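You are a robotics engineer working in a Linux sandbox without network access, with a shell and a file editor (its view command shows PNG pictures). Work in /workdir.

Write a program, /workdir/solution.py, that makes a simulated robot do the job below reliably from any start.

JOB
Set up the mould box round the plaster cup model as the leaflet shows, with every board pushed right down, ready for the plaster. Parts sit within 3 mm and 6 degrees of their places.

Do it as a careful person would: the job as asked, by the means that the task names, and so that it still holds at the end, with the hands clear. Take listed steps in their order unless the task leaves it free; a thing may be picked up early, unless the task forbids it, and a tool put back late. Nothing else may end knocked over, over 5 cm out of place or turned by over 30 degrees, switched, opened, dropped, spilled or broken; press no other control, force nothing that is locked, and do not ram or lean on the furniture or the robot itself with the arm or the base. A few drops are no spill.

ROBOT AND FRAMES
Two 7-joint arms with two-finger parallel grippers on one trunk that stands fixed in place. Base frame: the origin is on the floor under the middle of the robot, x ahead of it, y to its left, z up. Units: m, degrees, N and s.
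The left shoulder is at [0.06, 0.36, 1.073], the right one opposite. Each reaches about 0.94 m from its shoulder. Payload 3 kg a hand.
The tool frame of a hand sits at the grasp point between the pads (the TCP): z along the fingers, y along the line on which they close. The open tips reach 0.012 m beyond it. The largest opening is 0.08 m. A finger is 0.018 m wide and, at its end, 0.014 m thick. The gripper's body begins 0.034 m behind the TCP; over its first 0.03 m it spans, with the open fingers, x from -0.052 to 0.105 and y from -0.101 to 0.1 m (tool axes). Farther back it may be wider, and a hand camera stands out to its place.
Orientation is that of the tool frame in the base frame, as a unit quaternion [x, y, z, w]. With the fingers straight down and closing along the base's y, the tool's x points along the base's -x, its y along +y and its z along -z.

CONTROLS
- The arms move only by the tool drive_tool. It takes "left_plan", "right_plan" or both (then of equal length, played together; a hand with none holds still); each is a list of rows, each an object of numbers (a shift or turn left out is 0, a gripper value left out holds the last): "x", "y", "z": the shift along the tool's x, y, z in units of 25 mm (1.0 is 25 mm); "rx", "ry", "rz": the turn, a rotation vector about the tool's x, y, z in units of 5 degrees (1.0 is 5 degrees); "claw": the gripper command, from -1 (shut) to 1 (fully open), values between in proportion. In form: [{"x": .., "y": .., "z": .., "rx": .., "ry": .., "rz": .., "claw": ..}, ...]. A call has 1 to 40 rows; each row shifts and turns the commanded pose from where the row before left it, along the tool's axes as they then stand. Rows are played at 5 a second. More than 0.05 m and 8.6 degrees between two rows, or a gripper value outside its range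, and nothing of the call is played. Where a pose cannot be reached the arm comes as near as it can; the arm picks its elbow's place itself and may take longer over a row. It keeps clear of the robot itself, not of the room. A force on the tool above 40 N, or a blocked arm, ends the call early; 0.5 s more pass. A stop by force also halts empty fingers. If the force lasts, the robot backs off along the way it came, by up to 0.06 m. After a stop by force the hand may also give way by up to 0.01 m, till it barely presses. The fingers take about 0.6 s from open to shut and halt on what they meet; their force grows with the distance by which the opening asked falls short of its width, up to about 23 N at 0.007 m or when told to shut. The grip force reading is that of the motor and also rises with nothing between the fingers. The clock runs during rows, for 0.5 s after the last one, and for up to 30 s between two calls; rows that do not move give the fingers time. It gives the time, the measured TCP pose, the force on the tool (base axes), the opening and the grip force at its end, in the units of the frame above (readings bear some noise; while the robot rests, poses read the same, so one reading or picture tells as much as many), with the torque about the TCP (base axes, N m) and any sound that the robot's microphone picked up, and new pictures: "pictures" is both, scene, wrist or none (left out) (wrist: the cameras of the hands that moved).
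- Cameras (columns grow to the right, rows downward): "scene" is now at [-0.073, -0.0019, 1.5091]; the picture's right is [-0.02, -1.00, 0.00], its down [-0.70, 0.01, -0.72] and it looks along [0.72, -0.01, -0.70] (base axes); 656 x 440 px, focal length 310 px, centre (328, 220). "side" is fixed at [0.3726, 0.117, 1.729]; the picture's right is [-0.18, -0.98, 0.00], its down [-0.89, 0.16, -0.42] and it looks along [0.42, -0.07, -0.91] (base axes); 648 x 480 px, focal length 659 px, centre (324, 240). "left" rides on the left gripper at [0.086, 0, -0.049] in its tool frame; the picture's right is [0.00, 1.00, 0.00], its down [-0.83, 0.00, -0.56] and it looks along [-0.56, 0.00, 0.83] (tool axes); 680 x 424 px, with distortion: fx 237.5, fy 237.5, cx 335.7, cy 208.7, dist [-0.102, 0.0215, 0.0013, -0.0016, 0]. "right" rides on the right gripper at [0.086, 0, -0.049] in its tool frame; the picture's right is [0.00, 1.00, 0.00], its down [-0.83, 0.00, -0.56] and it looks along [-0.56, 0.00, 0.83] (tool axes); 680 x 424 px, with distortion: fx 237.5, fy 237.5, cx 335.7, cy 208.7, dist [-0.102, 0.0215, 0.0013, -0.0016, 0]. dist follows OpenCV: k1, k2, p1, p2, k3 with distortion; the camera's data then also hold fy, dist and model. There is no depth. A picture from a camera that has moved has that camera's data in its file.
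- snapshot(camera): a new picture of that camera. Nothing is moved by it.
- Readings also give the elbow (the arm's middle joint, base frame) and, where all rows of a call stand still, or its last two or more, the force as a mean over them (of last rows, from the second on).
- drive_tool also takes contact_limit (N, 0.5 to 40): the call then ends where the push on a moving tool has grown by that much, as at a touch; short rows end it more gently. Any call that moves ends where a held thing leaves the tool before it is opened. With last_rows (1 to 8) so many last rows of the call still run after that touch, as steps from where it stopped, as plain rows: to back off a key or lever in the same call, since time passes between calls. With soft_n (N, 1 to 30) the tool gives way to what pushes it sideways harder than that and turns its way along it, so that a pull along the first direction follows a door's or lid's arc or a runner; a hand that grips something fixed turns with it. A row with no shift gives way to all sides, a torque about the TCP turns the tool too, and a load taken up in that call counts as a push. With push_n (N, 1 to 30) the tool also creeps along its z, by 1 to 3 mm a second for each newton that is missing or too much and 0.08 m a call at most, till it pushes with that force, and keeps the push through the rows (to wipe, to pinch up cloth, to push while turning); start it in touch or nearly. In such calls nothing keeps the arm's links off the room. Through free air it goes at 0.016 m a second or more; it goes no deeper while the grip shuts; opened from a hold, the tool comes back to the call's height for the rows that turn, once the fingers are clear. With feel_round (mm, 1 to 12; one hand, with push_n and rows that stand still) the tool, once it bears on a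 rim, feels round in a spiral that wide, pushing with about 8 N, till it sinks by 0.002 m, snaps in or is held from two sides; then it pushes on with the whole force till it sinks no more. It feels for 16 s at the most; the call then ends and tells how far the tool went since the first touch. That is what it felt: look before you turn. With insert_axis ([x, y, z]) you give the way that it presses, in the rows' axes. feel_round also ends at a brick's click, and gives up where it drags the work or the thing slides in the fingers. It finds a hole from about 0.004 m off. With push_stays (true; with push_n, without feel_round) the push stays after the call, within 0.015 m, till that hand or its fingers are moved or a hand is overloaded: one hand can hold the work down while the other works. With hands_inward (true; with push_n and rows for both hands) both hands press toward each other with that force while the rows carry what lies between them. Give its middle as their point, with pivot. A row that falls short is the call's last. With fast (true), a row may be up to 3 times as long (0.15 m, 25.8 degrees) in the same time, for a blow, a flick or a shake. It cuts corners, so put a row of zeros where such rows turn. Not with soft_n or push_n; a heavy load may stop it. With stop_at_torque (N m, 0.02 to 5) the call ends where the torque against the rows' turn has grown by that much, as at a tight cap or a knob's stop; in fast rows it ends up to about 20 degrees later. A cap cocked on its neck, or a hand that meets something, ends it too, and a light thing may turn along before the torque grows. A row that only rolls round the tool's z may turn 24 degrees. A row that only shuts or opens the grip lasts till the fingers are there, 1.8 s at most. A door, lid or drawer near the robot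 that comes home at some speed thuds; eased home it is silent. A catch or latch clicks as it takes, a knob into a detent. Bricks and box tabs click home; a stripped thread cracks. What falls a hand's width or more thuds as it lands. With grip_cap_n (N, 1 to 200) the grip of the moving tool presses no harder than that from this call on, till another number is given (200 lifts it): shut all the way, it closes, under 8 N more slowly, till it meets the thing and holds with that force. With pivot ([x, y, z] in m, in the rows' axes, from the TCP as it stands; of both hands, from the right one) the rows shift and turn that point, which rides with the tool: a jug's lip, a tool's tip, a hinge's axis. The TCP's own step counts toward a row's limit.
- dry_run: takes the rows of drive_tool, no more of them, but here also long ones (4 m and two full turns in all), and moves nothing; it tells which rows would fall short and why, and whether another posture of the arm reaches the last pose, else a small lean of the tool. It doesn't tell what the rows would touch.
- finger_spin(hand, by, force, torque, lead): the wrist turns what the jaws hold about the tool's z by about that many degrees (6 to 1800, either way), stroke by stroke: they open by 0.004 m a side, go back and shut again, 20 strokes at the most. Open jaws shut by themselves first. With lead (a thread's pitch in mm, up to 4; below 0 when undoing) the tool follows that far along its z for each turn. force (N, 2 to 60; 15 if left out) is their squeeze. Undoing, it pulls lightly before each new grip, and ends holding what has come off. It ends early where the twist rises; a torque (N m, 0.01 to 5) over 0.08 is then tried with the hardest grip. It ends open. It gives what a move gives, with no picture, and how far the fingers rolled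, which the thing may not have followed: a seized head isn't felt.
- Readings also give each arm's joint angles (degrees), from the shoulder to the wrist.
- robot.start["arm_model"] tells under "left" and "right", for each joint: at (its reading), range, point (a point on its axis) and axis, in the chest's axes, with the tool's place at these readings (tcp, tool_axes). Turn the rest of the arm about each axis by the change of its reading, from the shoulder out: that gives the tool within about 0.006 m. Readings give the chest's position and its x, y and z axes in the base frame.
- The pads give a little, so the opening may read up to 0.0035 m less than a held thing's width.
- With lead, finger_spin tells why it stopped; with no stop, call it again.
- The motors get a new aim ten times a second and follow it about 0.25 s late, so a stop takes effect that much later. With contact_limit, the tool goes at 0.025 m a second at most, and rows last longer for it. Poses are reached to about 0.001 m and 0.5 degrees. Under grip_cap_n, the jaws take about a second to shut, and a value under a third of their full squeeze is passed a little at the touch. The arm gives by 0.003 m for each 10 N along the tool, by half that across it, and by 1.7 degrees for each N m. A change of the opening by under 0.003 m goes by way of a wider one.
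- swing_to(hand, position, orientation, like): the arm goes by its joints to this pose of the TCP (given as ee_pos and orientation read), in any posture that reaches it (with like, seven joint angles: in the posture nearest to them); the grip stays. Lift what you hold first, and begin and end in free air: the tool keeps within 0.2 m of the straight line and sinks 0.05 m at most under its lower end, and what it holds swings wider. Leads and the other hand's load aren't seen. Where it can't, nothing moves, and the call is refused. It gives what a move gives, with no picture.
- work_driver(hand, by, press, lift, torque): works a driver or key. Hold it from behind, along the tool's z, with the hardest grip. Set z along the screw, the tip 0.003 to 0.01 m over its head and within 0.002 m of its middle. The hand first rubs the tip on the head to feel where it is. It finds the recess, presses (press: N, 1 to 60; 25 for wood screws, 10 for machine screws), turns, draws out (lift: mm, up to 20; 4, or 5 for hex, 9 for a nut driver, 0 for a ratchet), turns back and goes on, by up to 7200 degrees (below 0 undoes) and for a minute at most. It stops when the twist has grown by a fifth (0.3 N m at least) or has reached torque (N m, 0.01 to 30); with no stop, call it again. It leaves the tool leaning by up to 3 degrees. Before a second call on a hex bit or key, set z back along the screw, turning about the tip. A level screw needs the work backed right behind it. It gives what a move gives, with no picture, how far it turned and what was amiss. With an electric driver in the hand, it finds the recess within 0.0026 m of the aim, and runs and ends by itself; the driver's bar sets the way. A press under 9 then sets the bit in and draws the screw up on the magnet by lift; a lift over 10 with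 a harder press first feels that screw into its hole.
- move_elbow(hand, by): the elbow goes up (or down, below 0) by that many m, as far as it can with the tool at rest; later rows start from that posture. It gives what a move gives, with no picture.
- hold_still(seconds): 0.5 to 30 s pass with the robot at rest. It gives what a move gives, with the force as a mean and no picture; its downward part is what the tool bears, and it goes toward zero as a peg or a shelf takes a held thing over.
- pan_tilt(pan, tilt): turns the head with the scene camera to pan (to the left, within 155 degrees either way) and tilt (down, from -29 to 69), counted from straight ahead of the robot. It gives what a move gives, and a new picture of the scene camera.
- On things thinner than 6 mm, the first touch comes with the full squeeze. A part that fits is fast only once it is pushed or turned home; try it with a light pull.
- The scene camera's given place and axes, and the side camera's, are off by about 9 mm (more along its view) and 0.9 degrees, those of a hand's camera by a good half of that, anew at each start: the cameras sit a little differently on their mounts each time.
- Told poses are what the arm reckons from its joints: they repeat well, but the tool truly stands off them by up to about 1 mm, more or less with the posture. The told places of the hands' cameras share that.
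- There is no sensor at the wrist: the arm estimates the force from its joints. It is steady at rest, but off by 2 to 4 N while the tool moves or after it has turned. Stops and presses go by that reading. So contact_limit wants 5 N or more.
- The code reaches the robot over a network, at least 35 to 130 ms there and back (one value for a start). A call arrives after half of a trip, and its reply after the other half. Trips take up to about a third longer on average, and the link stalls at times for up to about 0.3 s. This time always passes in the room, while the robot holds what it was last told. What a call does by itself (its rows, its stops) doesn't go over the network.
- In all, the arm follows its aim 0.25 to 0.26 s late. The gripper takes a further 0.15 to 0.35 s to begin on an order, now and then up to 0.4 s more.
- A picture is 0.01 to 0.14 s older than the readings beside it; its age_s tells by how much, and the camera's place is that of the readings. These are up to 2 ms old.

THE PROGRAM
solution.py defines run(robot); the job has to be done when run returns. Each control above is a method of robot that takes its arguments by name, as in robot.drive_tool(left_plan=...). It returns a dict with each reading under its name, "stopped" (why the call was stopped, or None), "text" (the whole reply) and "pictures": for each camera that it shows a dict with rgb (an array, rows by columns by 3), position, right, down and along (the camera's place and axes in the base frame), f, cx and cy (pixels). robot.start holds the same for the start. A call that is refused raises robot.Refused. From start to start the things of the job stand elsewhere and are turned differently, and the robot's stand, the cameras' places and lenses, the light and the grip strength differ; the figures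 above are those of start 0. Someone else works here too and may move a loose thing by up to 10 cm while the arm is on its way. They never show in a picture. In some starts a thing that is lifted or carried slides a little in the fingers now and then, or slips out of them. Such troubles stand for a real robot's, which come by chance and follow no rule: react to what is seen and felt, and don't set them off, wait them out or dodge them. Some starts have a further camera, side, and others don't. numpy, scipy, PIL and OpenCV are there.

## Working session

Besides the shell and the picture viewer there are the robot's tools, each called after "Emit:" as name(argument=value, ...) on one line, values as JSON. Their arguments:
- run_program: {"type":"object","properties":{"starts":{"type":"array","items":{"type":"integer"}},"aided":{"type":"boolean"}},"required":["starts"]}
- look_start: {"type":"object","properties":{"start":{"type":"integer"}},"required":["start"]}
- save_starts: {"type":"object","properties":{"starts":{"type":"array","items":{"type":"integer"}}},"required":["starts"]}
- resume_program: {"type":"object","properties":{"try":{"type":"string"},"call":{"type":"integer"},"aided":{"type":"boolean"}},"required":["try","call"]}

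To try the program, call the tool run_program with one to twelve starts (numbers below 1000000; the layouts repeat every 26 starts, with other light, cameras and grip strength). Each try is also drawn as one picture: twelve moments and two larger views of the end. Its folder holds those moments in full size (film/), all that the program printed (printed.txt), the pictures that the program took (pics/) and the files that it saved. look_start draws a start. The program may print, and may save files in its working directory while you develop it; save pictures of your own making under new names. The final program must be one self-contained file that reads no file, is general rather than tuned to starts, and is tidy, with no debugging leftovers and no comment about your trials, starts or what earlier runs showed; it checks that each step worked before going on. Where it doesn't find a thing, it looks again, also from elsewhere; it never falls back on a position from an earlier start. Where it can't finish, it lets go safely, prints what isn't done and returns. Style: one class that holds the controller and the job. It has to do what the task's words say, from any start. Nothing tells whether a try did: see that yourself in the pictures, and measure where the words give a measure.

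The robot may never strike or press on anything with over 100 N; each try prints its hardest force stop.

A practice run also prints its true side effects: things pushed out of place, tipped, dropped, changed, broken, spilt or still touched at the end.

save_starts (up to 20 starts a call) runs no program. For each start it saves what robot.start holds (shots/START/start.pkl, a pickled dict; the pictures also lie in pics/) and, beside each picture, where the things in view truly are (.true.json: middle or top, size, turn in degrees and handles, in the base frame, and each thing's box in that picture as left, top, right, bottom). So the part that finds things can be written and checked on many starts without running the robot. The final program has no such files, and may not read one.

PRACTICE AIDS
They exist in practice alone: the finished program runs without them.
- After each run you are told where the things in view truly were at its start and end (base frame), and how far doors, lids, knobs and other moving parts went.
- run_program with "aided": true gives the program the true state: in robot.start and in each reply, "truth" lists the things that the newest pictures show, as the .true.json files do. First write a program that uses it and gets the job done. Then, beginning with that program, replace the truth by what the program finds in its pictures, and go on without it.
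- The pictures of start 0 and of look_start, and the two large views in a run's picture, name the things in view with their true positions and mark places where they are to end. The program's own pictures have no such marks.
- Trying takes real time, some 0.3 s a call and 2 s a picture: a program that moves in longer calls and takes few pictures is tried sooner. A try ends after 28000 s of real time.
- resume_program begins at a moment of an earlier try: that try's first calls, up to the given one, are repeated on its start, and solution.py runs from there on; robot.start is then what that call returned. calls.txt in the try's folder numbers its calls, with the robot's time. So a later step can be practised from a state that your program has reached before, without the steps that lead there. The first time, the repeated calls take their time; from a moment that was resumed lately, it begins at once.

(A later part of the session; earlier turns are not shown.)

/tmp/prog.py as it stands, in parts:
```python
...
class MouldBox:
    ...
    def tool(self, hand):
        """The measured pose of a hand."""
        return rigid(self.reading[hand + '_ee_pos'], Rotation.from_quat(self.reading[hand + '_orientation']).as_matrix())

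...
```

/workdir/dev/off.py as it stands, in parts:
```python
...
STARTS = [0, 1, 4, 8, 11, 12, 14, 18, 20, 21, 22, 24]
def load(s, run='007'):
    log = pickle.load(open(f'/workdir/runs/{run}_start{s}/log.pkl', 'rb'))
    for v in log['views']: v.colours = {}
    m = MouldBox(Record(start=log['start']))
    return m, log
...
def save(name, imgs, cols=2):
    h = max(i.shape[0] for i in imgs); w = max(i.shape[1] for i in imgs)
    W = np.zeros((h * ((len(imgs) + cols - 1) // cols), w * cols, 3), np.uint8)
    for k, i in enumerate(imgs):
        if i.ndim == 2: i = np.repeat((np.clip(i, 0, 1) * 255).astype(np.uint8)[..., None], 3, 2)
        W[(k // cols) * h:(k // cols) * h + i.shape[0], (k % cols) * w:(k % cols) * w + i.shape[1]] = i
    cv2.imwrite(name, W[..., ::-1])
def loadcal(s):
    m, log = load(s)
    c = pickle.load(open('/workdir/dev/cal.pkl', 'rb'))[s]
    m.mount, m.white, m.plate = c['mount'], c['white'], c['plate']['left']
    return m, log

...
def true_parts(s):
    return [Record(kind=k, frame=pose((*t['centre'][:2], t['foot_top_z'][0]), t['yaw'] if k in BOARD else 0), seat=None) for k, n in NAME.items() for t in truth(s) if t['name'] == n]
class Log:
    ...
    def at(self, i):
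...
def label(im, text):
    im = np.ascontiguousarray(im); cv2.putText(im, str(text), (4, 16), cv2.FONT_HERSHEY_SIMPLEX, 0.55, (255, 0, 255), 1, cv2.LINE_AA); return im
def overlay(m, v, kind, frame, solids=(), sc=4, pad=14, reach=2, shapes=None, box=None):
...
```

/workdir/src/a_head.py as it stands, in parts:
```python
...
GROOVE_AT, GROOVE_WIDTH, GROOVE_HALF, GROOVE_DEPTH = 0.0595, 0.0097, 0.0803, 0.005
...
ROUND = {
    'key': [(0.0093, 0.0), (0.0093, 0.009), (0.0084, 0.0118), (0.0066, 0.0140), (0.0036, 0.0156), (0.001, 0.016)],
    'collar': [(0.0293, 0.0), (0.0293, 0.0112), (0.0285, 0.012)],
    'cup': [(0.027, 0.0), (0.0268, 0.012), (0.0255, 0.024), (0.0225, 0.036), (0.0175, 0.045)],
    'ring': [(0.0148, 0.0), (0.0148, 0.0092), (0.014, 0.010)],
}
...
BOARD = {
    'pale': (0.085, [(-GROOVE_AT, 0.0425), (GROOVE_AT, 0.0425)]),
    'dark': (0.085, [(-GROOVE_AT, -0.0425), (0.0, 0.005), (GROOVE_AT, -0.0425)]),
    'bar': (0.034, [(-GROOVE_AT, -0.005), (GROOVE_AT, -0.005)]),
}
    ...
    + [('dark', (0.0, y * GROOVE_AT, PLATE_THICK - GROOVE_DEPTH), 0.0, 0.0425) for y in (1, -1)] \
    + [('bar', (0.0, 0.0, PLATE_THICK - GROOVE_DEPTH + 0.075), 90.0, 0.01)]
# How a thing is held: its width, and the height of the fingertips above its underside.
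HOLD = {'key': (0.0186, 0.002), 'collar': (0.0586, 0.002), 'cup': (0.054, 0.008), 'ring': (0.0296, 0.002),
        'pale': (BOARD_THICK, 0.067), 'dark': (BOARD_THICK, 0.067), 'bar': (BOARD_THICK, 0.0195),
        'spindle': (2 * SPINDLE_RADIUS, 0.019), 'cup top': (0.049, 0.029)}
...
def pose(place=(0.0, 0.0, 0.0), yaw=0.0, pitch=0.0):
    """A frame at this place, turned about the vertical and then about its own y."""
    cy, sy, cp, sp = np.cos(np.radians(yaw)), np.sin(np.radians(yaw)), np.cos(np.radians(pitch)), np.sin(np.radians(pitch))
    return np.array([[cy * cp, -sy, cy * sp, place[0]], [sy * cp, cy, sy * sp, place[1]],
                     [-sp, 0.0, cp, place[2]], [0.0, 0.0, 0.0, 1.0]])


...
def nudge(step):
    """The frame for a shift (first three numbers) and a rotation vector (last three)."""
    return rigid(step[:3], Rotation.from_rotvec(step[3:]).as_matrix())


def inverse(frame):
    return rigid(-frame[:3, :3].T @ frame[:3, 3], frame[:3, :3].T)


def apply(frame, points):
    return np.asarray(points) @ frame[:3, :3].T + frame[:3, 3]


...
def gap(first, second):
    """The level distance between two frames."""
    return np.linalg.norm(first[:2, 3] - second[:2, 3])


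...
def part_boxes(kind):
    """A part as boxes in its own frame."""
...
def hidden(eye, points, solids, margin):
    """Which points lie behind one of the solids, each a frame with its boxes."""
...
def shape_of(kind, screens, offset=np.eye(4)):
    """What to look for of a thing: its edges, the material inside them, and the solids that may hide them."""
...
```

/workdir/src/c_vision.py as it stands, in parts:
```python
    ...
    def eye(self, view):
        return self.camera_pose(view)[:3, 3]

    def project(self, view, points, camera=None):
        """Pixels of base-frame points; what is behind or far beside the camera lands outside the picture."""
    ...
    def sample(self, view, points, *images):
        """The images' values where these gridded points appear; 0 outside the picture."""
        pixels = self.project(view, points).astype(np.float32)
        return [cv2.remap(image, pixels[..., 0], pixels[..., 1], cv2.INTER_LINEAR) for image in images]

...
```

```bash
cd /workdir && cat dev/off.py dev/vw.py; ls runs/008_start0 runs/008_start0/film; grep -v '\[view' runs/008_start0/notes.txt | cut -c1-260 | head -120; ls start0/pics; cat start0/pics/000_scene.true.json 2>/dev/null | head -50
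```

```text
import os, sys, pickle, json, glob, time
os.system('cat /workdir/src/*.py > /tmp/prog.py')
sys.path.insert(0, '/tmp')
from prog import *
np.set_printoptions(precision=4, suppress=True, linewidth=160)
STARTS = [0, 1, 4, 8, 11, 12, 14, 18, 20, 21, 22, 24]
def load(s, run='007'):
    log = pickle.load(open(f'/workdir/runs/{run}_start{s}/log.pkl', 'rb'))
    for v in log['views']: v.colours = {}
    m = MouldBox(Record(start=log['start']))
    return m, log
def truth(s):
    out = {}
    for f in glob.glob(f'/workdir/shots/{s%26}/pics/*.true.json'):
        for t in json.load(open(f))['things']:
            out[(t['name'], tuple(t['centre']))] = t
    return [t for t in out.values() if 'foot_top_z' in t]
def draw(m, view, pts, col=(255, 0, 255), img=None, sc=2):
    if img is None: img = cv2.resize(view.rgb, None, fx=sc, fy=sc, interpolation=cv2.INTER_CUBIC)
    for p in m.project(view, pts):
        q = (p + 0.5) * sc - 0.5
        if abs(q).max() < 1e4: cv2.circle(img, (int(round(q[0])), int(round(q[1]))), 1, col, -1)
    return img
def save(name, imgs, cols=2):
    h = max(i.shape[0] for i in imgs); w = max(i.shape[1] for i in imgs)
    W = np.zeros((h * ((len(imgs) + cols - 1) // cols), w * cols, 3), np.uint8)
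    for k, i in enumerate(imgs):
        if i.ndim == 2: i = np.repeat((np.clip(i, 0, 1) * 255).astype(np.uint8)[..., None], 3, 2)
        W[(k // cols) * h:(k // cols) * h + i.shape[0], (k % cols) * w:(k % cols) * w + i.shape[1]] = i
    cv2.imwrite(name, W[..., ::-1])
def loadcal(s):
    m, log = load(s)
    c = pickle.load(open('/workdir/dev/cal.pkl', 'rb'))[s]
    m.mount, m.white, m.plate = c['mount'], c['white'], c['plate']['left']
    return m, log

NAME = {'key': 'mould key', 'collar': 'pouring collar', 'cup': 'plaster cup model', 'ring': 'foot ring', 'pale': 'pale cottle board', 'dark': 'dark cottle board', 'bar': 'bridge bar'}
def true_parts(s):
    return [Record(kind=k, frame=pose((*t['centre'][:2], t['foot_top_z'][0]), t['yaw'] if k in BOARD else 0), seat=None) for k, n in NAME.items() for t in truth(s) if t['name'] == n]
class Log:
    def __init__(self, run, s):
        d = pickle.load(open(f'/workdir/runs/{int(run):03d}_start{s}/log.pkl', 'rb'))
        self.d, self.log, self.start = d, d['log'], d['start']
    def at(self, i):
        import copy
        e = self.log[i]; m = MouldBox(Record(start=self.start))
        vars(m).update(copy.deepcopy(e['state'])); m.clutter = e['clutter']
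        v = copy.copy(e['view']); v.colours = {}
        if v.tool is not None:
            h = v.camera
            m.reading[h + '_ee_pos'] = v.tool[:3, 3]; m.reading[h + '_orientation'] = Rotation.from_matrix(v.tool[:3, :3]).as_quat(); m.reading[h + '_opening'] = v.opening
        return m, v
def label(im, text):
    im = np.ascontiguousarray(im); cv2.putText(im, str(text), (4, 16), cv2.FONT_HERSHEY_SIMPLEX, 0.55, (255, 0, 255), 1, cv2.LINE_AA); return im
def overlay(m, v, kind, frame, solids=(), sc=4, pad=14, reach=2, shapes=None, box=None):
    P = []; im = cv2.resize(v.rgb, None, fx=sc, fy=sc, interpolation=cv2.INTER_CUBIC)
    im = (255 * (im / 255.0) ** 0.7).astype(np.uint8)
    for sh, mat in shapes or [(shape_of(kind, []).edges, shape_of(kind, []).material)]:
        p, tg, o = sh(apply(inverse(frame), m.eye(v))); R = frame[:3, :3].T
        seen, good, px, nrm = m.find_edges(v, (apply(frame, p), tg @ R, o @ R), list(solids), reach, mat)
        mp = m.project(v, apply(frame, p)); P.append(mp[seen])
        for q, col in [(q, (255, 0, 255)) for q in mp[seen]] + [(q, (0, 255, 0)) for q in px[good]]:
            cv2.circle(im, tuple(((q + .5) * sc - .5).round().astype(int).tolist()), 1, col, -1)
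    P = np.vstack(P); lo = np.maximum(P.min(0) - pad, 0).astype(int) * sc; hi = (P.max(0) + pad).astype(int) * sc
    if box: lo, hi = np.array(box[:2]) * sc, np.array(box[2:]) * sc
    return im[lo[1]:hi[1], lo[0]:hi[0]]
# usage: vw.py run start cols scale idx[@l,t,r,b]...
from off import *
L = Log(sys.argv[1], sys.argv[2]); ims = []
for a in sys.argv[5:]:
    i, _, box = a.partition('@'); im = L.log[int(i)]['view'].rgb
    if box: l, t, r, b = map(int, box.split(',')); im = im[t:b, l:r]
    sc = float(sys.argv[4]); ims.append(label(cv2.resize(im, None, fx=sc, fy=sc, interpolation=cv2.INTER_CUBIC if sc > 1 else cv2.INTER_AREA), i))
save('/tmp/m.png', ims, int(sys.argv[3]))
runs/008_start0:
calls.txt
film
film.png
log.pkl
notes.txt
pics
printed.txt
solution.py

runs/008_start0/film:
00_0s.png
01_30s.png
02_49s.png
03_84s.png
04_103s.png
05_129s.png
06_155s.png
07_197s.png
08_240s.png
09_307s.png
10_371s.png
11_442s.png
  12   18.3 calibrated right True [0.7825 0.0474 0.7399] -1.1180
  23   39.3 calibrated left True [0.7822 0.0474 0.7397] -0.8843
  34   52.7 survey {} [('key', [0.646, 0.167]), ('key', [0.852, 0.247]), ('key', [0.818, 0.172]), ('key', [0.779, 0.175]), ('collar', [0.76, 0.305]), ('cup', [0.621, 0.101]), ('ring', [0.63, 0.022]), ('pale', [0.758, -0.116]), ('pale', [0.756, -0.19]), ('dark'
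  34   52.7 slide [-0.036  0.012  0.   ] ('left', np.float64(0.3333633005271484))
  40   71.3 grasp spindle None (([ 0.0004, -0.0003,  0.0002]), ([-0.141 , -0.1808,  0.2159])) 0.0118 [ 2.  -0.6  0.9]
  41   73.1 slid None [ 5.4 -2.  -1. ]
  44   76.2 STEP key ('left', np.float64(0.4038551121057959))
  46   79.9 hover key [0.0004 0.     0.    ]
  49   85.2 grasp key None (([-0.0003,  0.0001, -0.0005]), ([-0.2683,  0.0453,  0.0642])) 0.0179 [0.9 0.2 0.4]
  53   89.9 over seat True [-0.     -0.0002 -0.    ] 0.0661 0.0179
  55   91.9 settled (([-0.0002,  0.0004,  0.0002]), ([ 0.1252, -0.0009,  0.0421])) [0.8 0.  0.1]
  56   93.7   ! drive_tool stopped in row 6 (left hand): the force on the tool changed by as much as was asked; the commanded pose now lies on the row's line, as far along as the tool got None
  56   93.7 inserted stopped in row 6 (left hand): the force on the tool changed by as much as was asked; the commanded pose now lies on the row's line, as far along as the tool got (([-0.0001,  0.0001, -0.0045]), ([ 0.1252, -0.0009,  0.0421])) [ 0.1 -0.4 -0.2
  57   96.3   ! drive_tool stopped in row 3 (left hand): it sank and bears again, or is held from two sides; the commanded pose is now the measured one None
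  57   96.3 felt time: 96.3
left_ee_pos: [0.7864, 0.0219, 0.7791]
left_orientation: [0.48, 0.872, -0.041, 0.08]
left_ft_force: [-1.1, -0.4, 2.2]
left_mean force: [-2.51, 0.35, 7.15]
left_moment: [0.17, 0.01, 0.01]
left_opening: 0.0179
left_grip_force: 22.8
left_joint angles: [15.9, 67.0, 13.6, 59.2, -9.0, 46.2, -31.5]
left_elbow: [0.3648, 0.2532, 1.1221]
right_ee_pos: [0.4194, -0.3803, 1.0695]
right_orientation: [0.001, 1.0, -0.001, -0.001]
right_ft_force: [0.3, 0.1, 0.9]
right_mean force: [-0.34, -0.15, 0.23]
r (([ 0.0004, -0.0007,  0.0008]), ([ 0.3139,  0.5584, -0.0348]))
  61   99.1 STEP key ('left', np.float64(0.4078955183939125))
  63  102.7 hover key [ 0.0005 -0.0001  0.    ]
  65  107.1 grasp key None (([-0.0004,  0.0001, -0.0006]), ([-0.0872,  0.004 ,  0.2412])) 0.0182 [-1.5 -0.2  0.3]
  69  111.7 over seat True [-0.0001  0.0001 -0.0002] 0.0568 0.0182
  72  114.7 settled (([ 0.0002, -0.0004, -0.0003]), ([-0.185 , -0.0137, -0.2585])) [-0.1  0.   0.3]
  73  116.5 inserted None (([ 0.0006, -0.0002, -0.0002]), ([-0.185 , -0.0137, -0.2585])) [ 0.1 -1.5  2.3]
  77  119.2 STEP key ('left', np.float64(2.5374447442931016))
  79  122.0 hover key [ 0.0007 -0.0004  0.    ]
  82  127.4 grasp key None (([ 0.    , -0.    , -0.0002]), ([ 0.1986, -0.1147, -0.0978])) 0.0176 [ 1.  -0.6  0.7]
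  86  132.0 over seat True [-0.0003 -0.0003  0.0002] 0.0200 0.0176
  88  134.0 settled (([-0.0005,  0.    , -0.0002]), ([0.0442, 0.1607, 0.137 ])) [ 0.9  0.4 -1. ]
  89  135.8 inserted None (([-0.0007, -0.0001,  0.0001]), ([0.0442, 0.1607, 0.137 ])) [-0.3  0.3  0.8]
  93  138.5 STEP key ('left', np.float64(0.29215518369795096))
  95  141.6 hover key [ 0.0006 -0.0006  0.    ]
  98  146.9 grasp key None (([-0.0002, -0.0002,  0.0003]), ([-0.3242, -0.1621,  0.1621])) 0.0174 [ 0.1 -1.3  0.4]
 102  151.3 over seat True [0.0005 0.0004 0.0001] -0.1213 0.0174
 104  153.4 settled (([-0.0005,  0.0005,  0.0003]), ([ 0.0132, -0.1128,  0.0385])) [-1.7 -1.9  0.7]
 105  155.1 inserted None (([-0.0008,  0.0008,  0.0002]), ([ 0.0132, -0.1128,  0.0385])) [ 0.6 -0.3  1.8]
 109  158.1 STEP collar ('left', np.float64(0.2504786076666866))
 111  161.8 hover collar [ 0.0007 -0.0002  0.    ]
 114  167.7 grasp collar None (([-0.0002, -0.0001,  0.0003]), ([-0.0438, -0.1058,  0.0282])) 0.0580 [-0.3  0.  -0.8]
 118  172.9 over seat True [-0.0002 -0.0001 -0.0004] 0.0515 0.0580
 120  174.9 settled (([ 0.0003, -0.0001, -0.0004]), ([0.0087, 0.0994, 0.0904])) [-1.  -0.3 -1.5]
 121  177.8 inserted None (([-0.0001,  0.0001, -0.0003]), ([0.0087, 0.0994, 0.0904])) [0.  0.2 2.4]
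 125  180.8 STEP cup ('left', np.float64(0.04016833781299818))
 127  184.7 hover cup [0.0002 0.0001 0.    ]
 131  191.5 grasp cup None (([-0.    ,  0.0004, -0.0002]), ([ 0.0837, -0.2422,  0.1741])) 0.0515 [ 0.3 -0.1  0.9]
 135  196.7 over seat True [ 0.0001  0.0003 -0.0001] 0.0081 0.0515
 136  197.7 settled (([-0.0005,  0.0005,  0.0005]), ([-0.3461, -0.1026,  0.0985])) [ 1.4 -0.3 -0.4]
 137  200.1 inserted None (([-0.0003,  0.0007, -0.0002]), ([-0.0935, -0.1464,  0.2585])) [0.2 1.1 2.4]
 141  202.9 STEP ring ('left', np.float64(0.049212729506767576))
 143  206.6 hover ring None
 154  218.6 survey {} [('ring', [0.63, 0.023]), ('pale', [0.758, -0.115]), ('pale', [0.756, -0.19]), ('dark', [0.758, -0.152]), ('dark', [0.755, -0.227]), ('bar', [0.759, -0.078])]
 154  218.6 STEP ring ('left', np.float64(0.04918172373340642))
 156  228.4 hover ring None
 168  241.4 survey {} [('ring', [0.63, 0.022]), ('pale', [0.758, -0.116]), ('pale', [0.756, -0.19]), ('dark', [0.758, -0.153]), ('dark', [0.755, -0.227]), ('bar', [0.76, -0.079])]
 168  241.4 STEP ring ('left', np.float64(0.049207616603027686))
 170  251.2 hover ring None
 181  263.3 survey {} [('ring', [0.63, 0.023]), ('pale', [0.758, -0.115]), ('pale', [0.756, -0.19]), ('dark', [0.757, -0.152]), ('dark', [0.755, -0.227]), ('bar', [0.76, -0.078])]
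 181  263.3 STEP pale ('left', np.float64(3.012427027153871))
 183  273.4 hover pale [-0.0012 -0.0001  0.0001]
 187  279.7 grasp pale None (([-0.0002, -0.0005, -0.0003]), ([-0.1349,  0.1917, -0.1456])) 0.0087 [ 0.7 -0.5  1.2]
 191  286.1 over seat True [ 0.0004 -0.0001 -0.0006] 0.1625 0.0087
 193  288.1 settled (([-0.0002, -0.    ,  0.0005]), ([ 0.0454, -0.0632, -0.1095])) [ 2.4  2.6 -1.8]
 194  289.9   ! drive_tool stopped in row 6 (left hand): the force on the tool changed by as much as was asked; the commanded pose now lies on the row's line, as far along as the tool got None
 194  289.9 inserted stopped in row 6 (left hand): the force on the tool changed by as much as was asked; the commanded pose now lies on the row's line, as far along as the tool got (([-0.0006,  0.0015, -0.006 ]), ([ 0.0454, -0.0632, -0.1095])) [ 1.  -0.1  0.5
 195  307.0 felt time: 307.0
left_ee_pos: [0.8081, 0.0789, 0.8387]
left_orientation: [0.68, 0.716, -0.116, 0.11]
left_ft_force: [0.5, 0.6, 6.3]
left_mean force: [-0.37, -0.67, 7.48]
left_moment: [0.08, 0.02, -0.29]
left_opening: 0.0087
left_grip_force: 23.2
left_joint angles: [-2.6, 67.9, 36.5, 57.7, -18.6, 56.4, -65.4]
left_elbow: [0.3799, 0.3262, 1.1309]
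right_ee_pos: [0.4192, -0.3803, 1.0695]
right_orientation: [0.001, 1.0, -0.001, -0.001]
right_ft_force: [0.5, 1.9, 2.7]
right_mean force: [-0.08, 1.03, 1.93]
 (([-0.0016, -0.0006, -0.0014]), ([ 0.2233, -0.9365, -0.4608]))
 200  311.4 STEP pale ('right', np.float64(1.880536727257412))
 204  322.7 hover pale [-0.0002  0.0006  0.0005]
 207  328.2 grasp pale None (([-0.0005, -0.0005, -0.    ]), ([ 0.1166,  0.1126, -0.2818])) 0.0087 [-0.3  0.  -0.2]
 211  334.6 over seat True [ 0.0003  0.0003 -0.0003] -0.3355 0.0087
 214  337.6 settled (([-0.0003, -0.0003,  0.0003]), ([ 0.0394, -0.2404, -0.1829])) [ 0.6 -2.  -1.2]
 215  339.2   ! drive_tool stopped in row 5 (right hand): the force on the tool changed by as much as was asked; the commanded pose now lies on the row's line, as far along as the tool got None
 215  339.2 inserted stopped in row 5 (right hand): the force on the tool changed by as much as was asked; the commanded pose now lies on the row's line, as far along as the tool got (([-0.0012, -0.0003, -0.0073]), ([ 0.119 , -0.1579, -0.1828])) [-0.4  0.   0.
 216  351.7   ! drive_tool stopped in row 3 (right hand): it sank and bears again, or is held from two sides; the commanded pose is now the measured one None
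 216  351.7 felt time: 351.7
left_ee_pos: [0.4186, 0.3799, 1.0693]
left_orientation: [-0.001, 1.0, -0.001, -0.001]
left_ft_force: [-2.7, -3.0, 1.3]
left_mean force: [-2.59, -2.33, 1.3]
left_moment: [0.44, -0.39, -0.28]
left_opening: 0.0207
left_grip_force: 0.1
left_joint angles: [-34.1, -38.2, 28.3, 150.7, 18.8, 65.4, -19.2]
left_elbow: [-0.0331, 0.25, 1.366]
right_ee_pos: [0.6908, 0.0535, 0.8383]
right_orientation: [0.726, -0.688, -0.014, 0.002]
right_ft_force: [-0.7, 2.1, 1.1]
right_mean force: [-0.74, -0.38,  (([-0.0022,  0.0023, -0.0038]), ([-0.8331, -1.3078, -1.0733]))
 220  354.5 STEP dark ('right', np.float64(1.069554045618523))
 222  359.2 hover dark [ 0.0028  0.0001 -0.0007]
 226  365.5 grasp dark None (([-0.    ,  0.0005, -0.0003]), ([ 0.0462, -0.1309,  0.0227])) 0.0087 [-0.8  1.1  0.2]
 230  371.1 over seat True [-0.0008 -0.0009  0.0003] 0.3065 0.0087
 233  374.1 settled (([-0.0003, -0.0004, -0.0001]), ([-0.1673,  0.1099,  0.2285])) [-0.2 -0.5 -1.3]
 234  377.7   ! drive_tool stopped in row 15 (right hand): the force on the tool changed by as much as was asked; the commanded pose now lies on the row's line, as far along as the tool got None
 234  377.7 inserted stopped in row 15 (right hand): the force on the tool changed by as much as was asked; the commanded pose now lies on the row's line, as far along as the tool got (([-0.0009, -0.0004, -0.0431]), ([-0.1696,  0.224 ,  0.2286])) [-0.8  1.   0
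 235  394.9 felt time: 394.9
000_left.json
000_left.png
000_right.json
000_right.png
000_scene.json
000_scene.png
000_side.json
000_side.png
```

View /workdir/start0/pics/000_side.png

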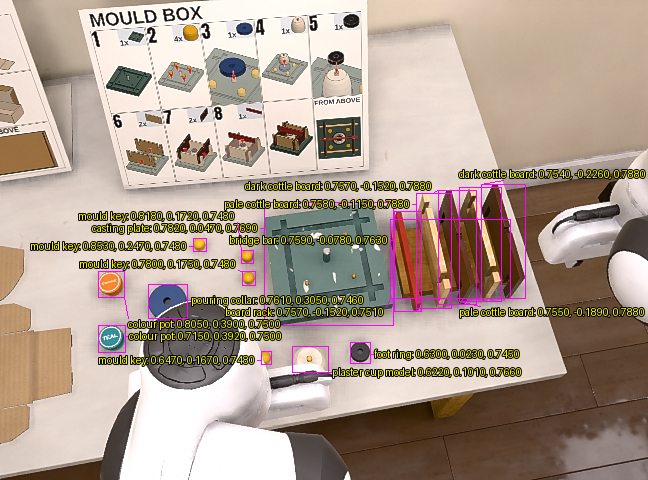

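```bash
cd /workdir && grep -n 'view\|STEP\|hover' runs/008_start0/notes.txt | cut -c1-100 | tail -45; python - <<'E'
import json,glob
for f in glob.glob('shots/0/pics/*side*.true.json'):
    for t in json.load(open(f))['things']:
        print({k:v for k,v in t.items() if k!='box'})
E
```

```text
116: 154  218.6 STEP ring ('left', np.float64(0.04918172373340642))
117:      [view 53 call 156]
118: 156  228.4 hover ring None
119:      [view 54 call 159]
120:      [view 55 call 161]
121:      [view 56 call 163]
122:      [view 57 call 165]
123:      [view 58 call 168]
125: 168  241.4 STEP ring ('left', np.float64(0.049207616603027686))
126:      [view 59 call 170]
127: 170  251.2 hover ring None
128:      [view 60 call 173]
129:      [view 61 call 175]
130:      [view 62 call 177]
131:      [view 63 call 179]
132:      [view 64 call 181]
134: 181  263.3 STEP pale ('left', np.float64(3.012427027153871))
135:      [view 65 call 183]
136: 183  273.4 hover pale [-0.0012 -0.0001  0.0001]
138:      [view 66 call 188]
139:      [view 67 call 191]
159:      [view 68 call 196]
160:      [view 69 call 200]
161: 200  311.4 STEP pale ('right', np.float64(1.880536727257412))
162:      [view 70 call 204]
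163: 204  322.7 hover pale [-0.0002  0.0006  0.0005]
165:      [view 71 call 208]
166:      [view 72 call 211]
186:      [view 73 call 217]
187:      [view 74 call 220]
188: 220  354.5 STEP dark ('right', np.float64(1.069554045618523))
189:      [view 75 call 222]
190: 222  359.2 hover dark [ 0.0028  0.0001 -0.0007]
192:      [view 76 call 227]
193:      [view 77 call 230]
212:      [view 78 call 236]
213:      [view 79 call 240]
214: 240  399.4 STEP dark ('right', np.float64(0.39098631919661))
215:      [view 80 call 243]
216: 243  404.0 hover dark [-0.0004 -0.0001 -0.0003]
218:      [view 81 call 248]
219:      [view 82 call 251]
238:      [view 83 call 255]
239:      [view 84 call 259]
240: 259  442.4 STEP bar None
{'name': 'casting plate', 'centre': [0.782, 0.047, 0.769], 'size': [0.18, 0.18, 0.058], 'yaw': -91.0, 'tilt': 0, 'foot_top_z': [0.74, 0.798]}
{'name': 'mould key', 'centre': [0.647, 0.167, 0.748], 'size': [0.019, 0.019, 0.016], 'yaw': -118.0, 'tilt': 0, 'foot_top_z': [0.74, 0.756]}
{'name': 'mould key', 'centre': [0.78, 0.175, 0.748], 'size': [0.019, 0.019, 0.016], 'yaw': -90.0, 'tilt': 0, 'foot_top_z': [0.74, 0.756]}
{'name': 'mould key', 'centre': [0.853, 0.247, 0.748], 'size': [0.019, 0.019, 0.016], 'yaw': -115.0, 'tilt': 0, 'foot_top_z': [0.74, 0.756]}
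{'name': 'mould key', 'centre': [0.818, 0.172, 0.748], 'size': [0.019, 0.019, 0.016], 'yaw': -67.0, 'tilt': 0, 'foot_top_z': [0.74, 0.756]}
{'name': 'pouring collar', 'centre': [0.761, 0.305, 0.746], 'size': [0.059, 0.059, 0.012], 'yaw': -82.0, 'tilt': 0, 'foot_top_z': [0.74, 0.752]}
{'name': 'plaster cup model', 'centre': [0.622, 0.101, 0.766], 'size': [0.054, 0.054, 0.052], 'yaw': -95.0, 'tilt': 0, 'foot_top_z': [0.74, 0.792]}
{'name': 'foot ring', 'centre': [0.63, 0.023, 0.745], 'size': [0.03, 0.03, 0.01], 'yaw': -92.0, 'tilt': 0, 'foot_top_z': [0.74, 0.75]}
{'name': 'pale cottle board', 'centre': [0.758, -0.115, 0.788], 'size': [0.16, 0.009, 0.085], 'yaw': -2.0, 'tilt': 0, 'foot_top_z': [0.746, 0.831]}
{'name': 'dark cottle board', 'centre': [0.757, -0.152, 0.788], 'size': [0.16, 0.009, 0.085], 'yaw': -2.0, 'tilt': 0, 'foot_top_z': [0.746, 0.831]}
{'name': 'pale cottle board', 'centre': [0.755, -0.189, 0.788], 'size': [0.16, 0.009, 0.085], 'yaw': -2.0, 'tilt': 0, 'foot_top_z': [0.746, 0.831]}
{'name': 'dark cottle board', 'centre': [0.754, -0.226, 0.788], 'size': [0.16, 0.009, 0.085], 'yaw': -2.0, 'tilt': 0, 'foot_top_z': [0.746, 0.831]}
{'name': 'bridge bar', 'centre': [0.759, -0.078, 0.763], 'size': [0.16, 0.009, 0.034], 'yaw': -2.0, 'tilt': 0, 'foot_top_z': [0.746, 0.78]}
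{'name': 'board rack', 'centre': [0.757, -0.152, 0.751], 'size': [0.18, 0.11, 0.022], 'yaw': -92.0, 'tilt': 0, 'foot_top_z': [0.74, 0.762]}
{'name': 'colour pot', 'centre': [0.715, 0.392, 0.75], 'size': [0.037, 0.037, 0.021], 'yaw': -84.0, 'tilt': 0, 'foot_top_z': [0.74, 0.761]}
{'name': 'colour pot', 'centre': [0.805, 0.39, 0.75], 'size': [0.037, 0.037, 0.021], 'yaw': -84.0, 'tilt': 0, 'foot_top_z': [0.74, 0.761]}
```

```bash
cd /workdir/dev && python vw.py 8 0 2 1 65 66 67 76 77 82 && cp /tmp/m.png /tmp/m1.png
```

```text
(no output)
```

View /tmp/m1.png

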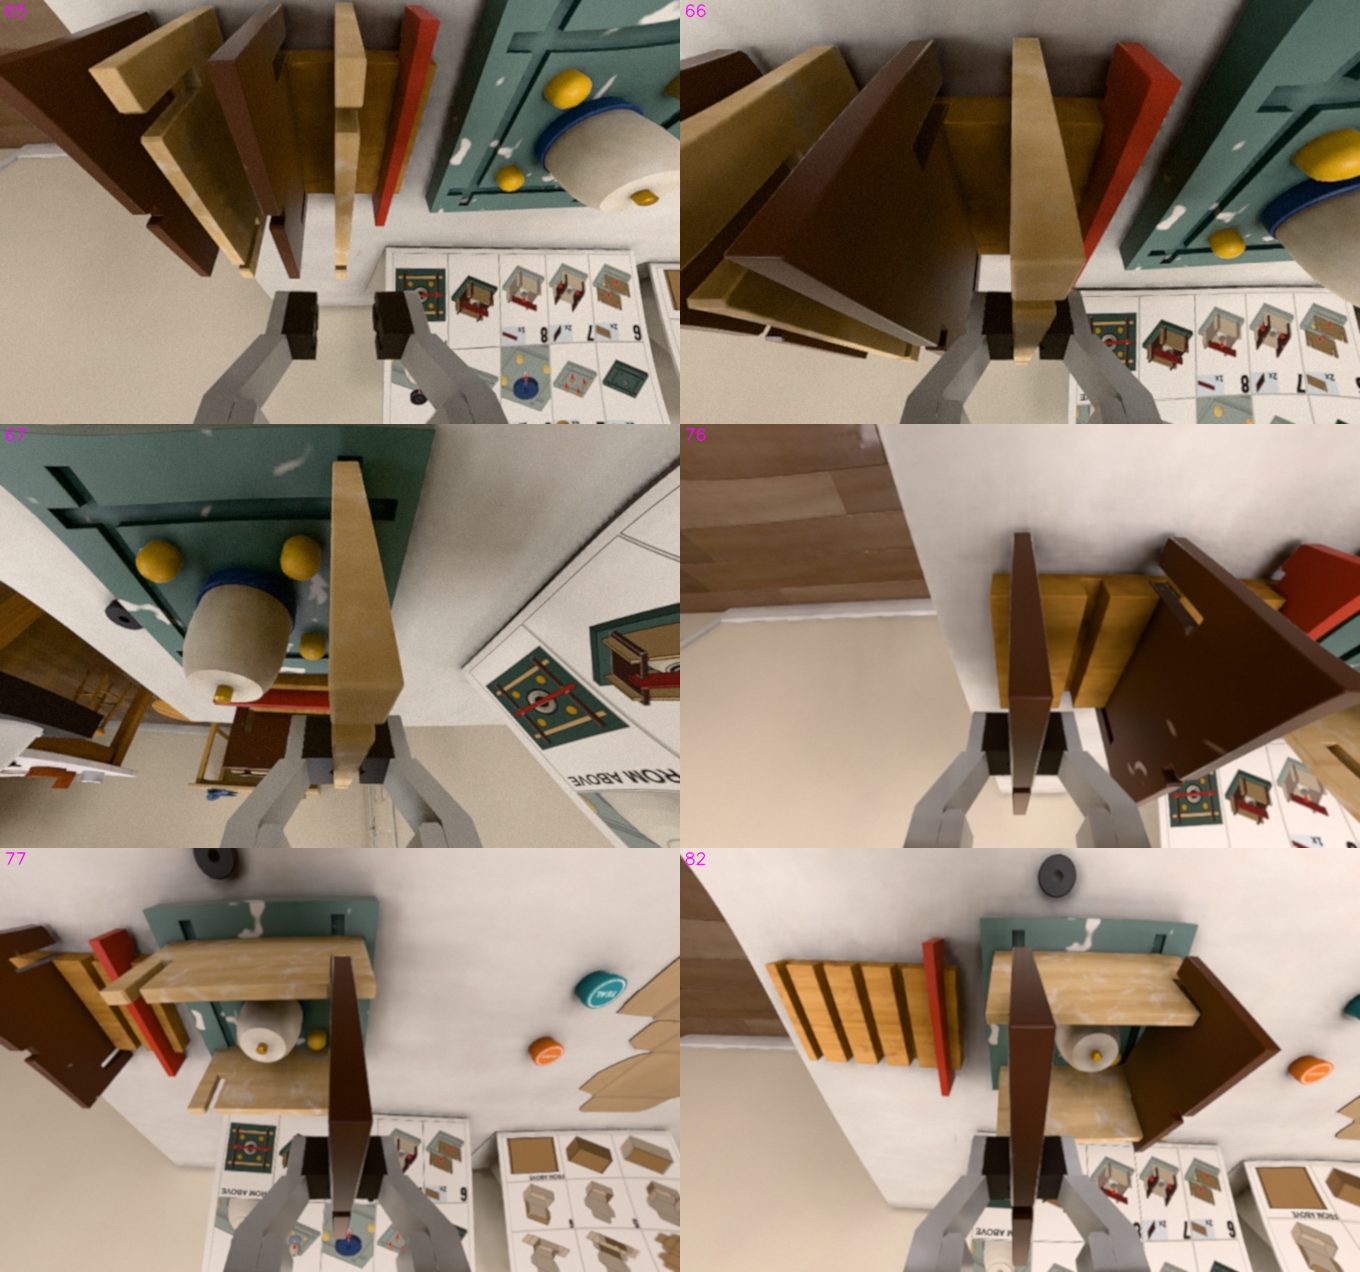

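```bash
cd /workdir/dev && cat > t11.py <<'E'
from off import *
# rectified views of the bar's and dark board's faces from all logged views
cands=[]
for s in STARTS:
    m, log = loadcal(s)
    for p in true_parts(s):
        if p.kind not in ('bar','dark'): continue
        for i,v in enumerate(log['views']):
            if v.tool is None: continue
            e = apply(inverse(p.frame), m.eye(v))
            d = np.linalg.norm(e); px = m.project(v, apply(p.frame, [(-.08,0,0),(.08,0,0),(0,0,.034)]))
            if (px<5).any() or (px>(675,420)).any(): continue
            others=[(q.frame, part_boxes(q.kind)) for q in true_parts(s) if q.kind in BOARD and gap(q.frame,p.frame)>0.01]
            if hidden(m.eye(v), apply(p.frame,[(0,0,.02 if p.kind=='bar' else .07)]), others, 0.001).any(): continue
            cands.append((abs(e[1])/d/d, p.kind, s, i, p.frame, np.sign(e[1])))
ims=[]
for kind in ('bar','dark'):
    for sc,k,s,i,fr,sg in sorted([c for c in cands if c[1]==kind], key=lambda c:-c[0])[:4]:
        m, log = loadcal(s); v=log['views'][i]
        x,z=np.meshgrid(np.arange(-.09,.09,.00025), np.arange(.095,-.01,-.00025) if kind=='dark' else np.arange(.045,-.012,-.00025))
        im,=m.sample(v, apply(fr,np.stack([x,0*x+sg*.0045,z],-1)), v.rgb)
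        im=(255*(im/255.)**.7).astype(np.uint8)
        ims.append(label(im,f'{s} {i} {sc:.1f}'))
save('/tmp/m.png', ims[:4], 2); save('/tmp/m2.png', ims[4:], 2)
E
python t11.py
```

```text
(no output)
```

View /tmp/m.png

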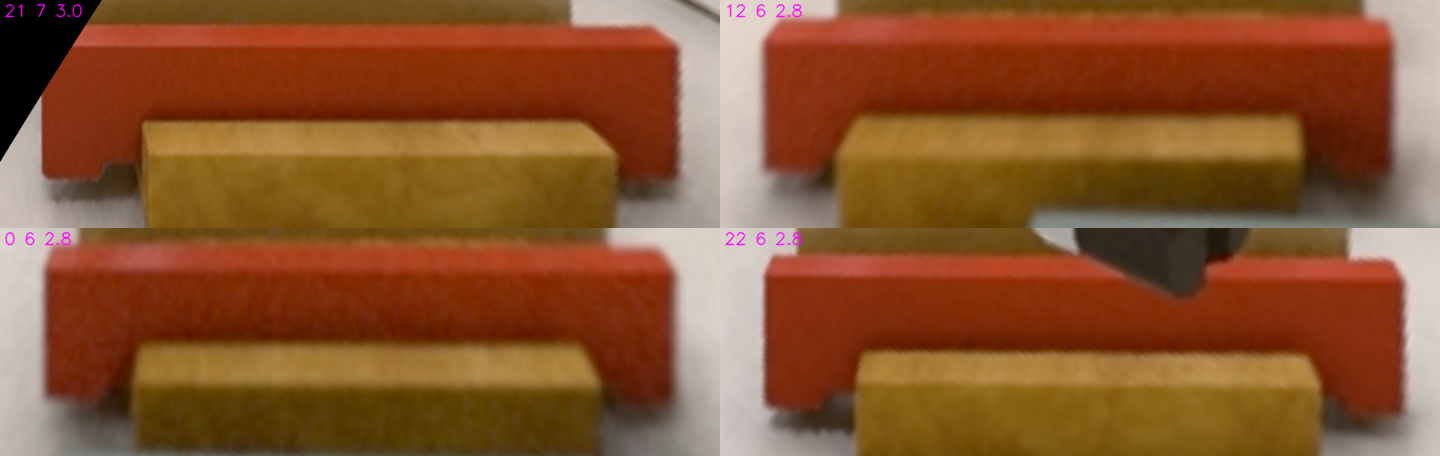

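View /tmp/m2.png

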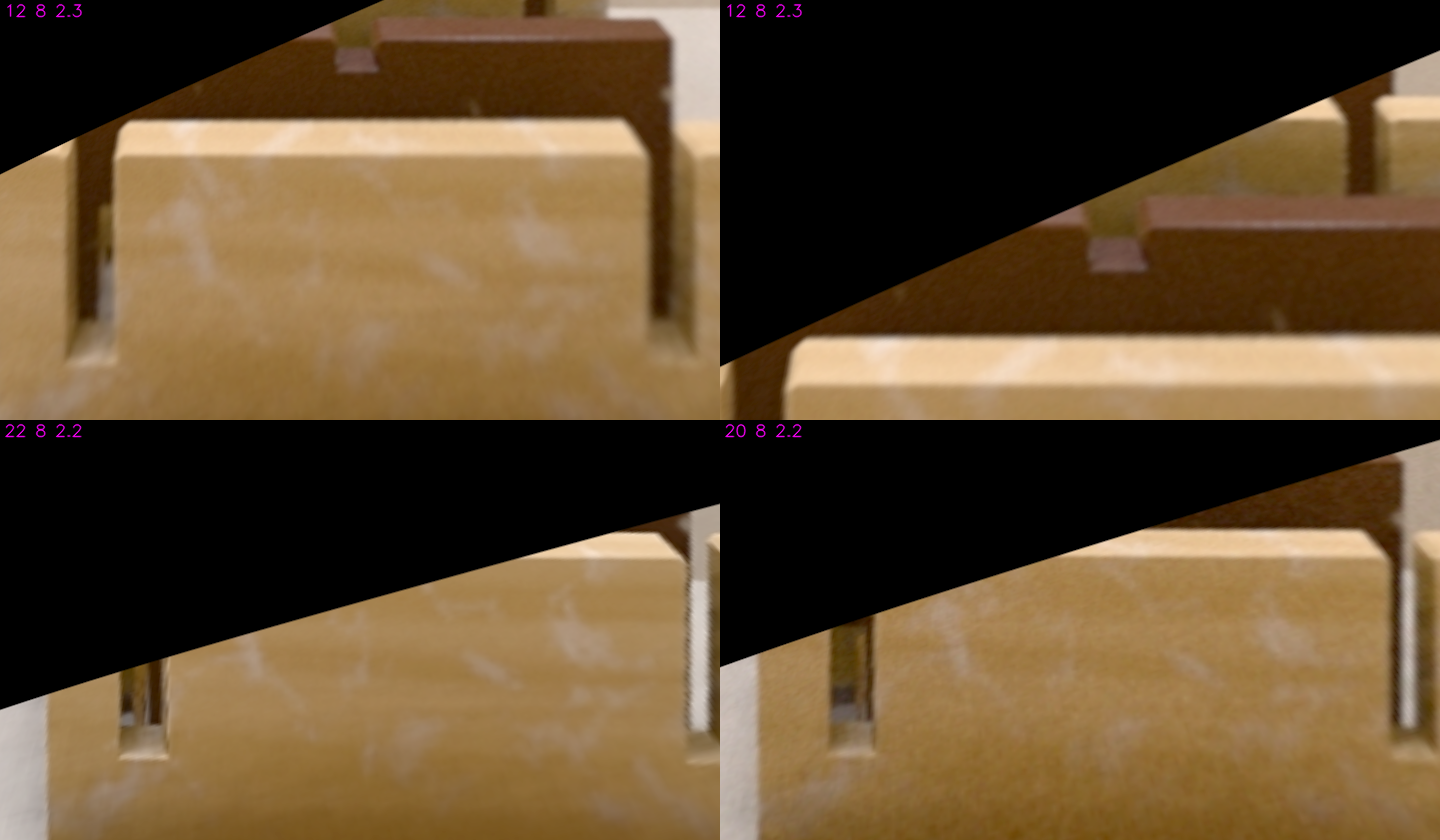

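```bash
cd /workdir && python - <<'E'
import re
p='src/a_head.py'; s=open(p).read()
s=s.replace("(0.0, 0.005), (GROOVE_AT, -0.0425)]","(0.0, 0.008), (GROOVE_AT, -0.0425)]").replace("[(-GROOVE_AT, -0.005), (GROOVE_AT, -0.005)]","[(-GROOVE_AT, -0.004), (GROOVE_AT, -0.004)]")
s=s.replace("GROOVE_DEPTH + 0.075), 90.0, 0.01)]","GROOVE_DEPTH + 0.073), 90.0, 0.012)]")
open(p,'w').write(s)
E
cd dev && cat > t12.py <<'E'
from off import *
L=Log(8,0); ims=[]
for i in range(len(L.log)):
    m,v=L.at(i)
    if not hasattr(m,'load') or v.tool is None: continue
    load=m.load
    if not(-0.0045 < v.opening - HOLD[load.kind][0] < 0.0015): continue
    base=v.tool@inverse(load.grip)
    t=time.time()
    if load.kind in BOARD:
        piv=pose(load.grip[:3,3]*(1,1,1))
        place=lambda n: base@piv@nudge(n)@inverse(piv)
        fit=m.fit([v],place,[shape_of(load.kind,[])],(0.004,0.0007,0.004,0.006,0.05,0.006),(10,6,3,2))
    else:
        place=lambda n: base@pose((n[0],n[1],0))
        sh=Record(edges=partial(round_edges,ROUND[load.kind]),material=load.kind,screens=[],offset=np.eye(4))
        fit=m.fit([v],place,[sh],(0.004,0.0007),(8,4,2))
    n=fit.numbers
    print(i,load.kind,(n[:3]*1000).round(2),np.degrees(n[3:]).round(2),'share %.2f'%fit.share,fit.count,'%.2fs'%(time.time()-t))
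    if load.kind in BOARD: ims.append(label(overlay(m,v,load.kind,fit.frame,sc=2),i))
save('/tmp/m.png',ims,8)
E
python t12.py
```

```text
18 key [0.73 0.02] [] share 0.68 19 0.05s
19 key [0.51 0.12] [] share 0.96 27 0.04s
20 key [ 0.91 -0.05] [] share 0.89 25 0.04s
23 key [0.67 0.07] [] share 1.00 28 0.04s
24 key [0.72 0.07] [] share 0.93 26 0.04s
25 key [ 0.5 -0. ] [] share 0.82 23 0.04s
28 key [0.02 0.12] [] share 1.00 27 0.05s
29 key [ 0.14 -0.07] [] share 0.85 23 0.05s
30 key [-0.33  0.05] [] share 0.92 24 0.04s
33 key [-0.27 -0.  ] [] share 0.76 19 0.05s
34 key [-0.39 -0.02] [] share 0.80 20 0.04s
35 key [-0.48 -0.07] [] share 0.72 18 0.04s
38 collar [ 0.89 -0.07] [] share 0.88 37 0.05s
39 collar [ 0.93 -0.18] [] share 0.88 38 0.04s
40 collar [ 0.92 -0.16] [] share 0.84 36 0.04s
43 cup [0.48 0.29] [] share 0.66 21 0.05s
44 cup [0.18 0.1 ] [] share 0.61 19 0.05s
45 cup [0.18 0.22] [] share 0.59 19 0.05s
66 pale [0.06 0.02 0.55] [-0.41 -0.26 -0.14] share 0.88 99 0.10s
67 pale [-0.29  0.02  0.58] [-0.34  0.01  0.04] share 0.81 92 0.11s
68 pale [-0.28  0.07  2.03] [-0.26  0.11 -0.13] share 0.88 98 0.10s
71 pale [-0.28  0.21  0.1 ] [-0.58 -0.08 -0.05] share 0.96 137 0.07s
72 pale [-0.31  0.17  0.2 ] [-0.3  -0.11 -0.06] share 0.91 131 0.08s
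73 pale [-0.19  0.11  0.83] [ 0.37  0.12 -0.33] share 0.92 133 0.09s
76 dark [-3.02  0.17  2.57] [-0.58  0.12 -0.07] share 0.85 106 0.09s
77 dark [-3.25  0.14  2.47] [-0.44 -0.07 -0.05] share 0.83 103 0.08s
78 dark [-1.31  0.41  3.09] [-0.45  0.38 -0.25] share 0.83 102 0.10s
81 dark [ 1.45  0.32 -0.07] [ 0.22 -0.45 -0.23] share 0.78 101 0.11s
82 dark [0.21 0.24 0.52] [-0.08 -0.22 -0.14] share 0.83 107 0.08s
83 dark [0.31 0.22 0.76] [ 0.54 -0.18 -0.21] share 0.87 104 0.09s
```

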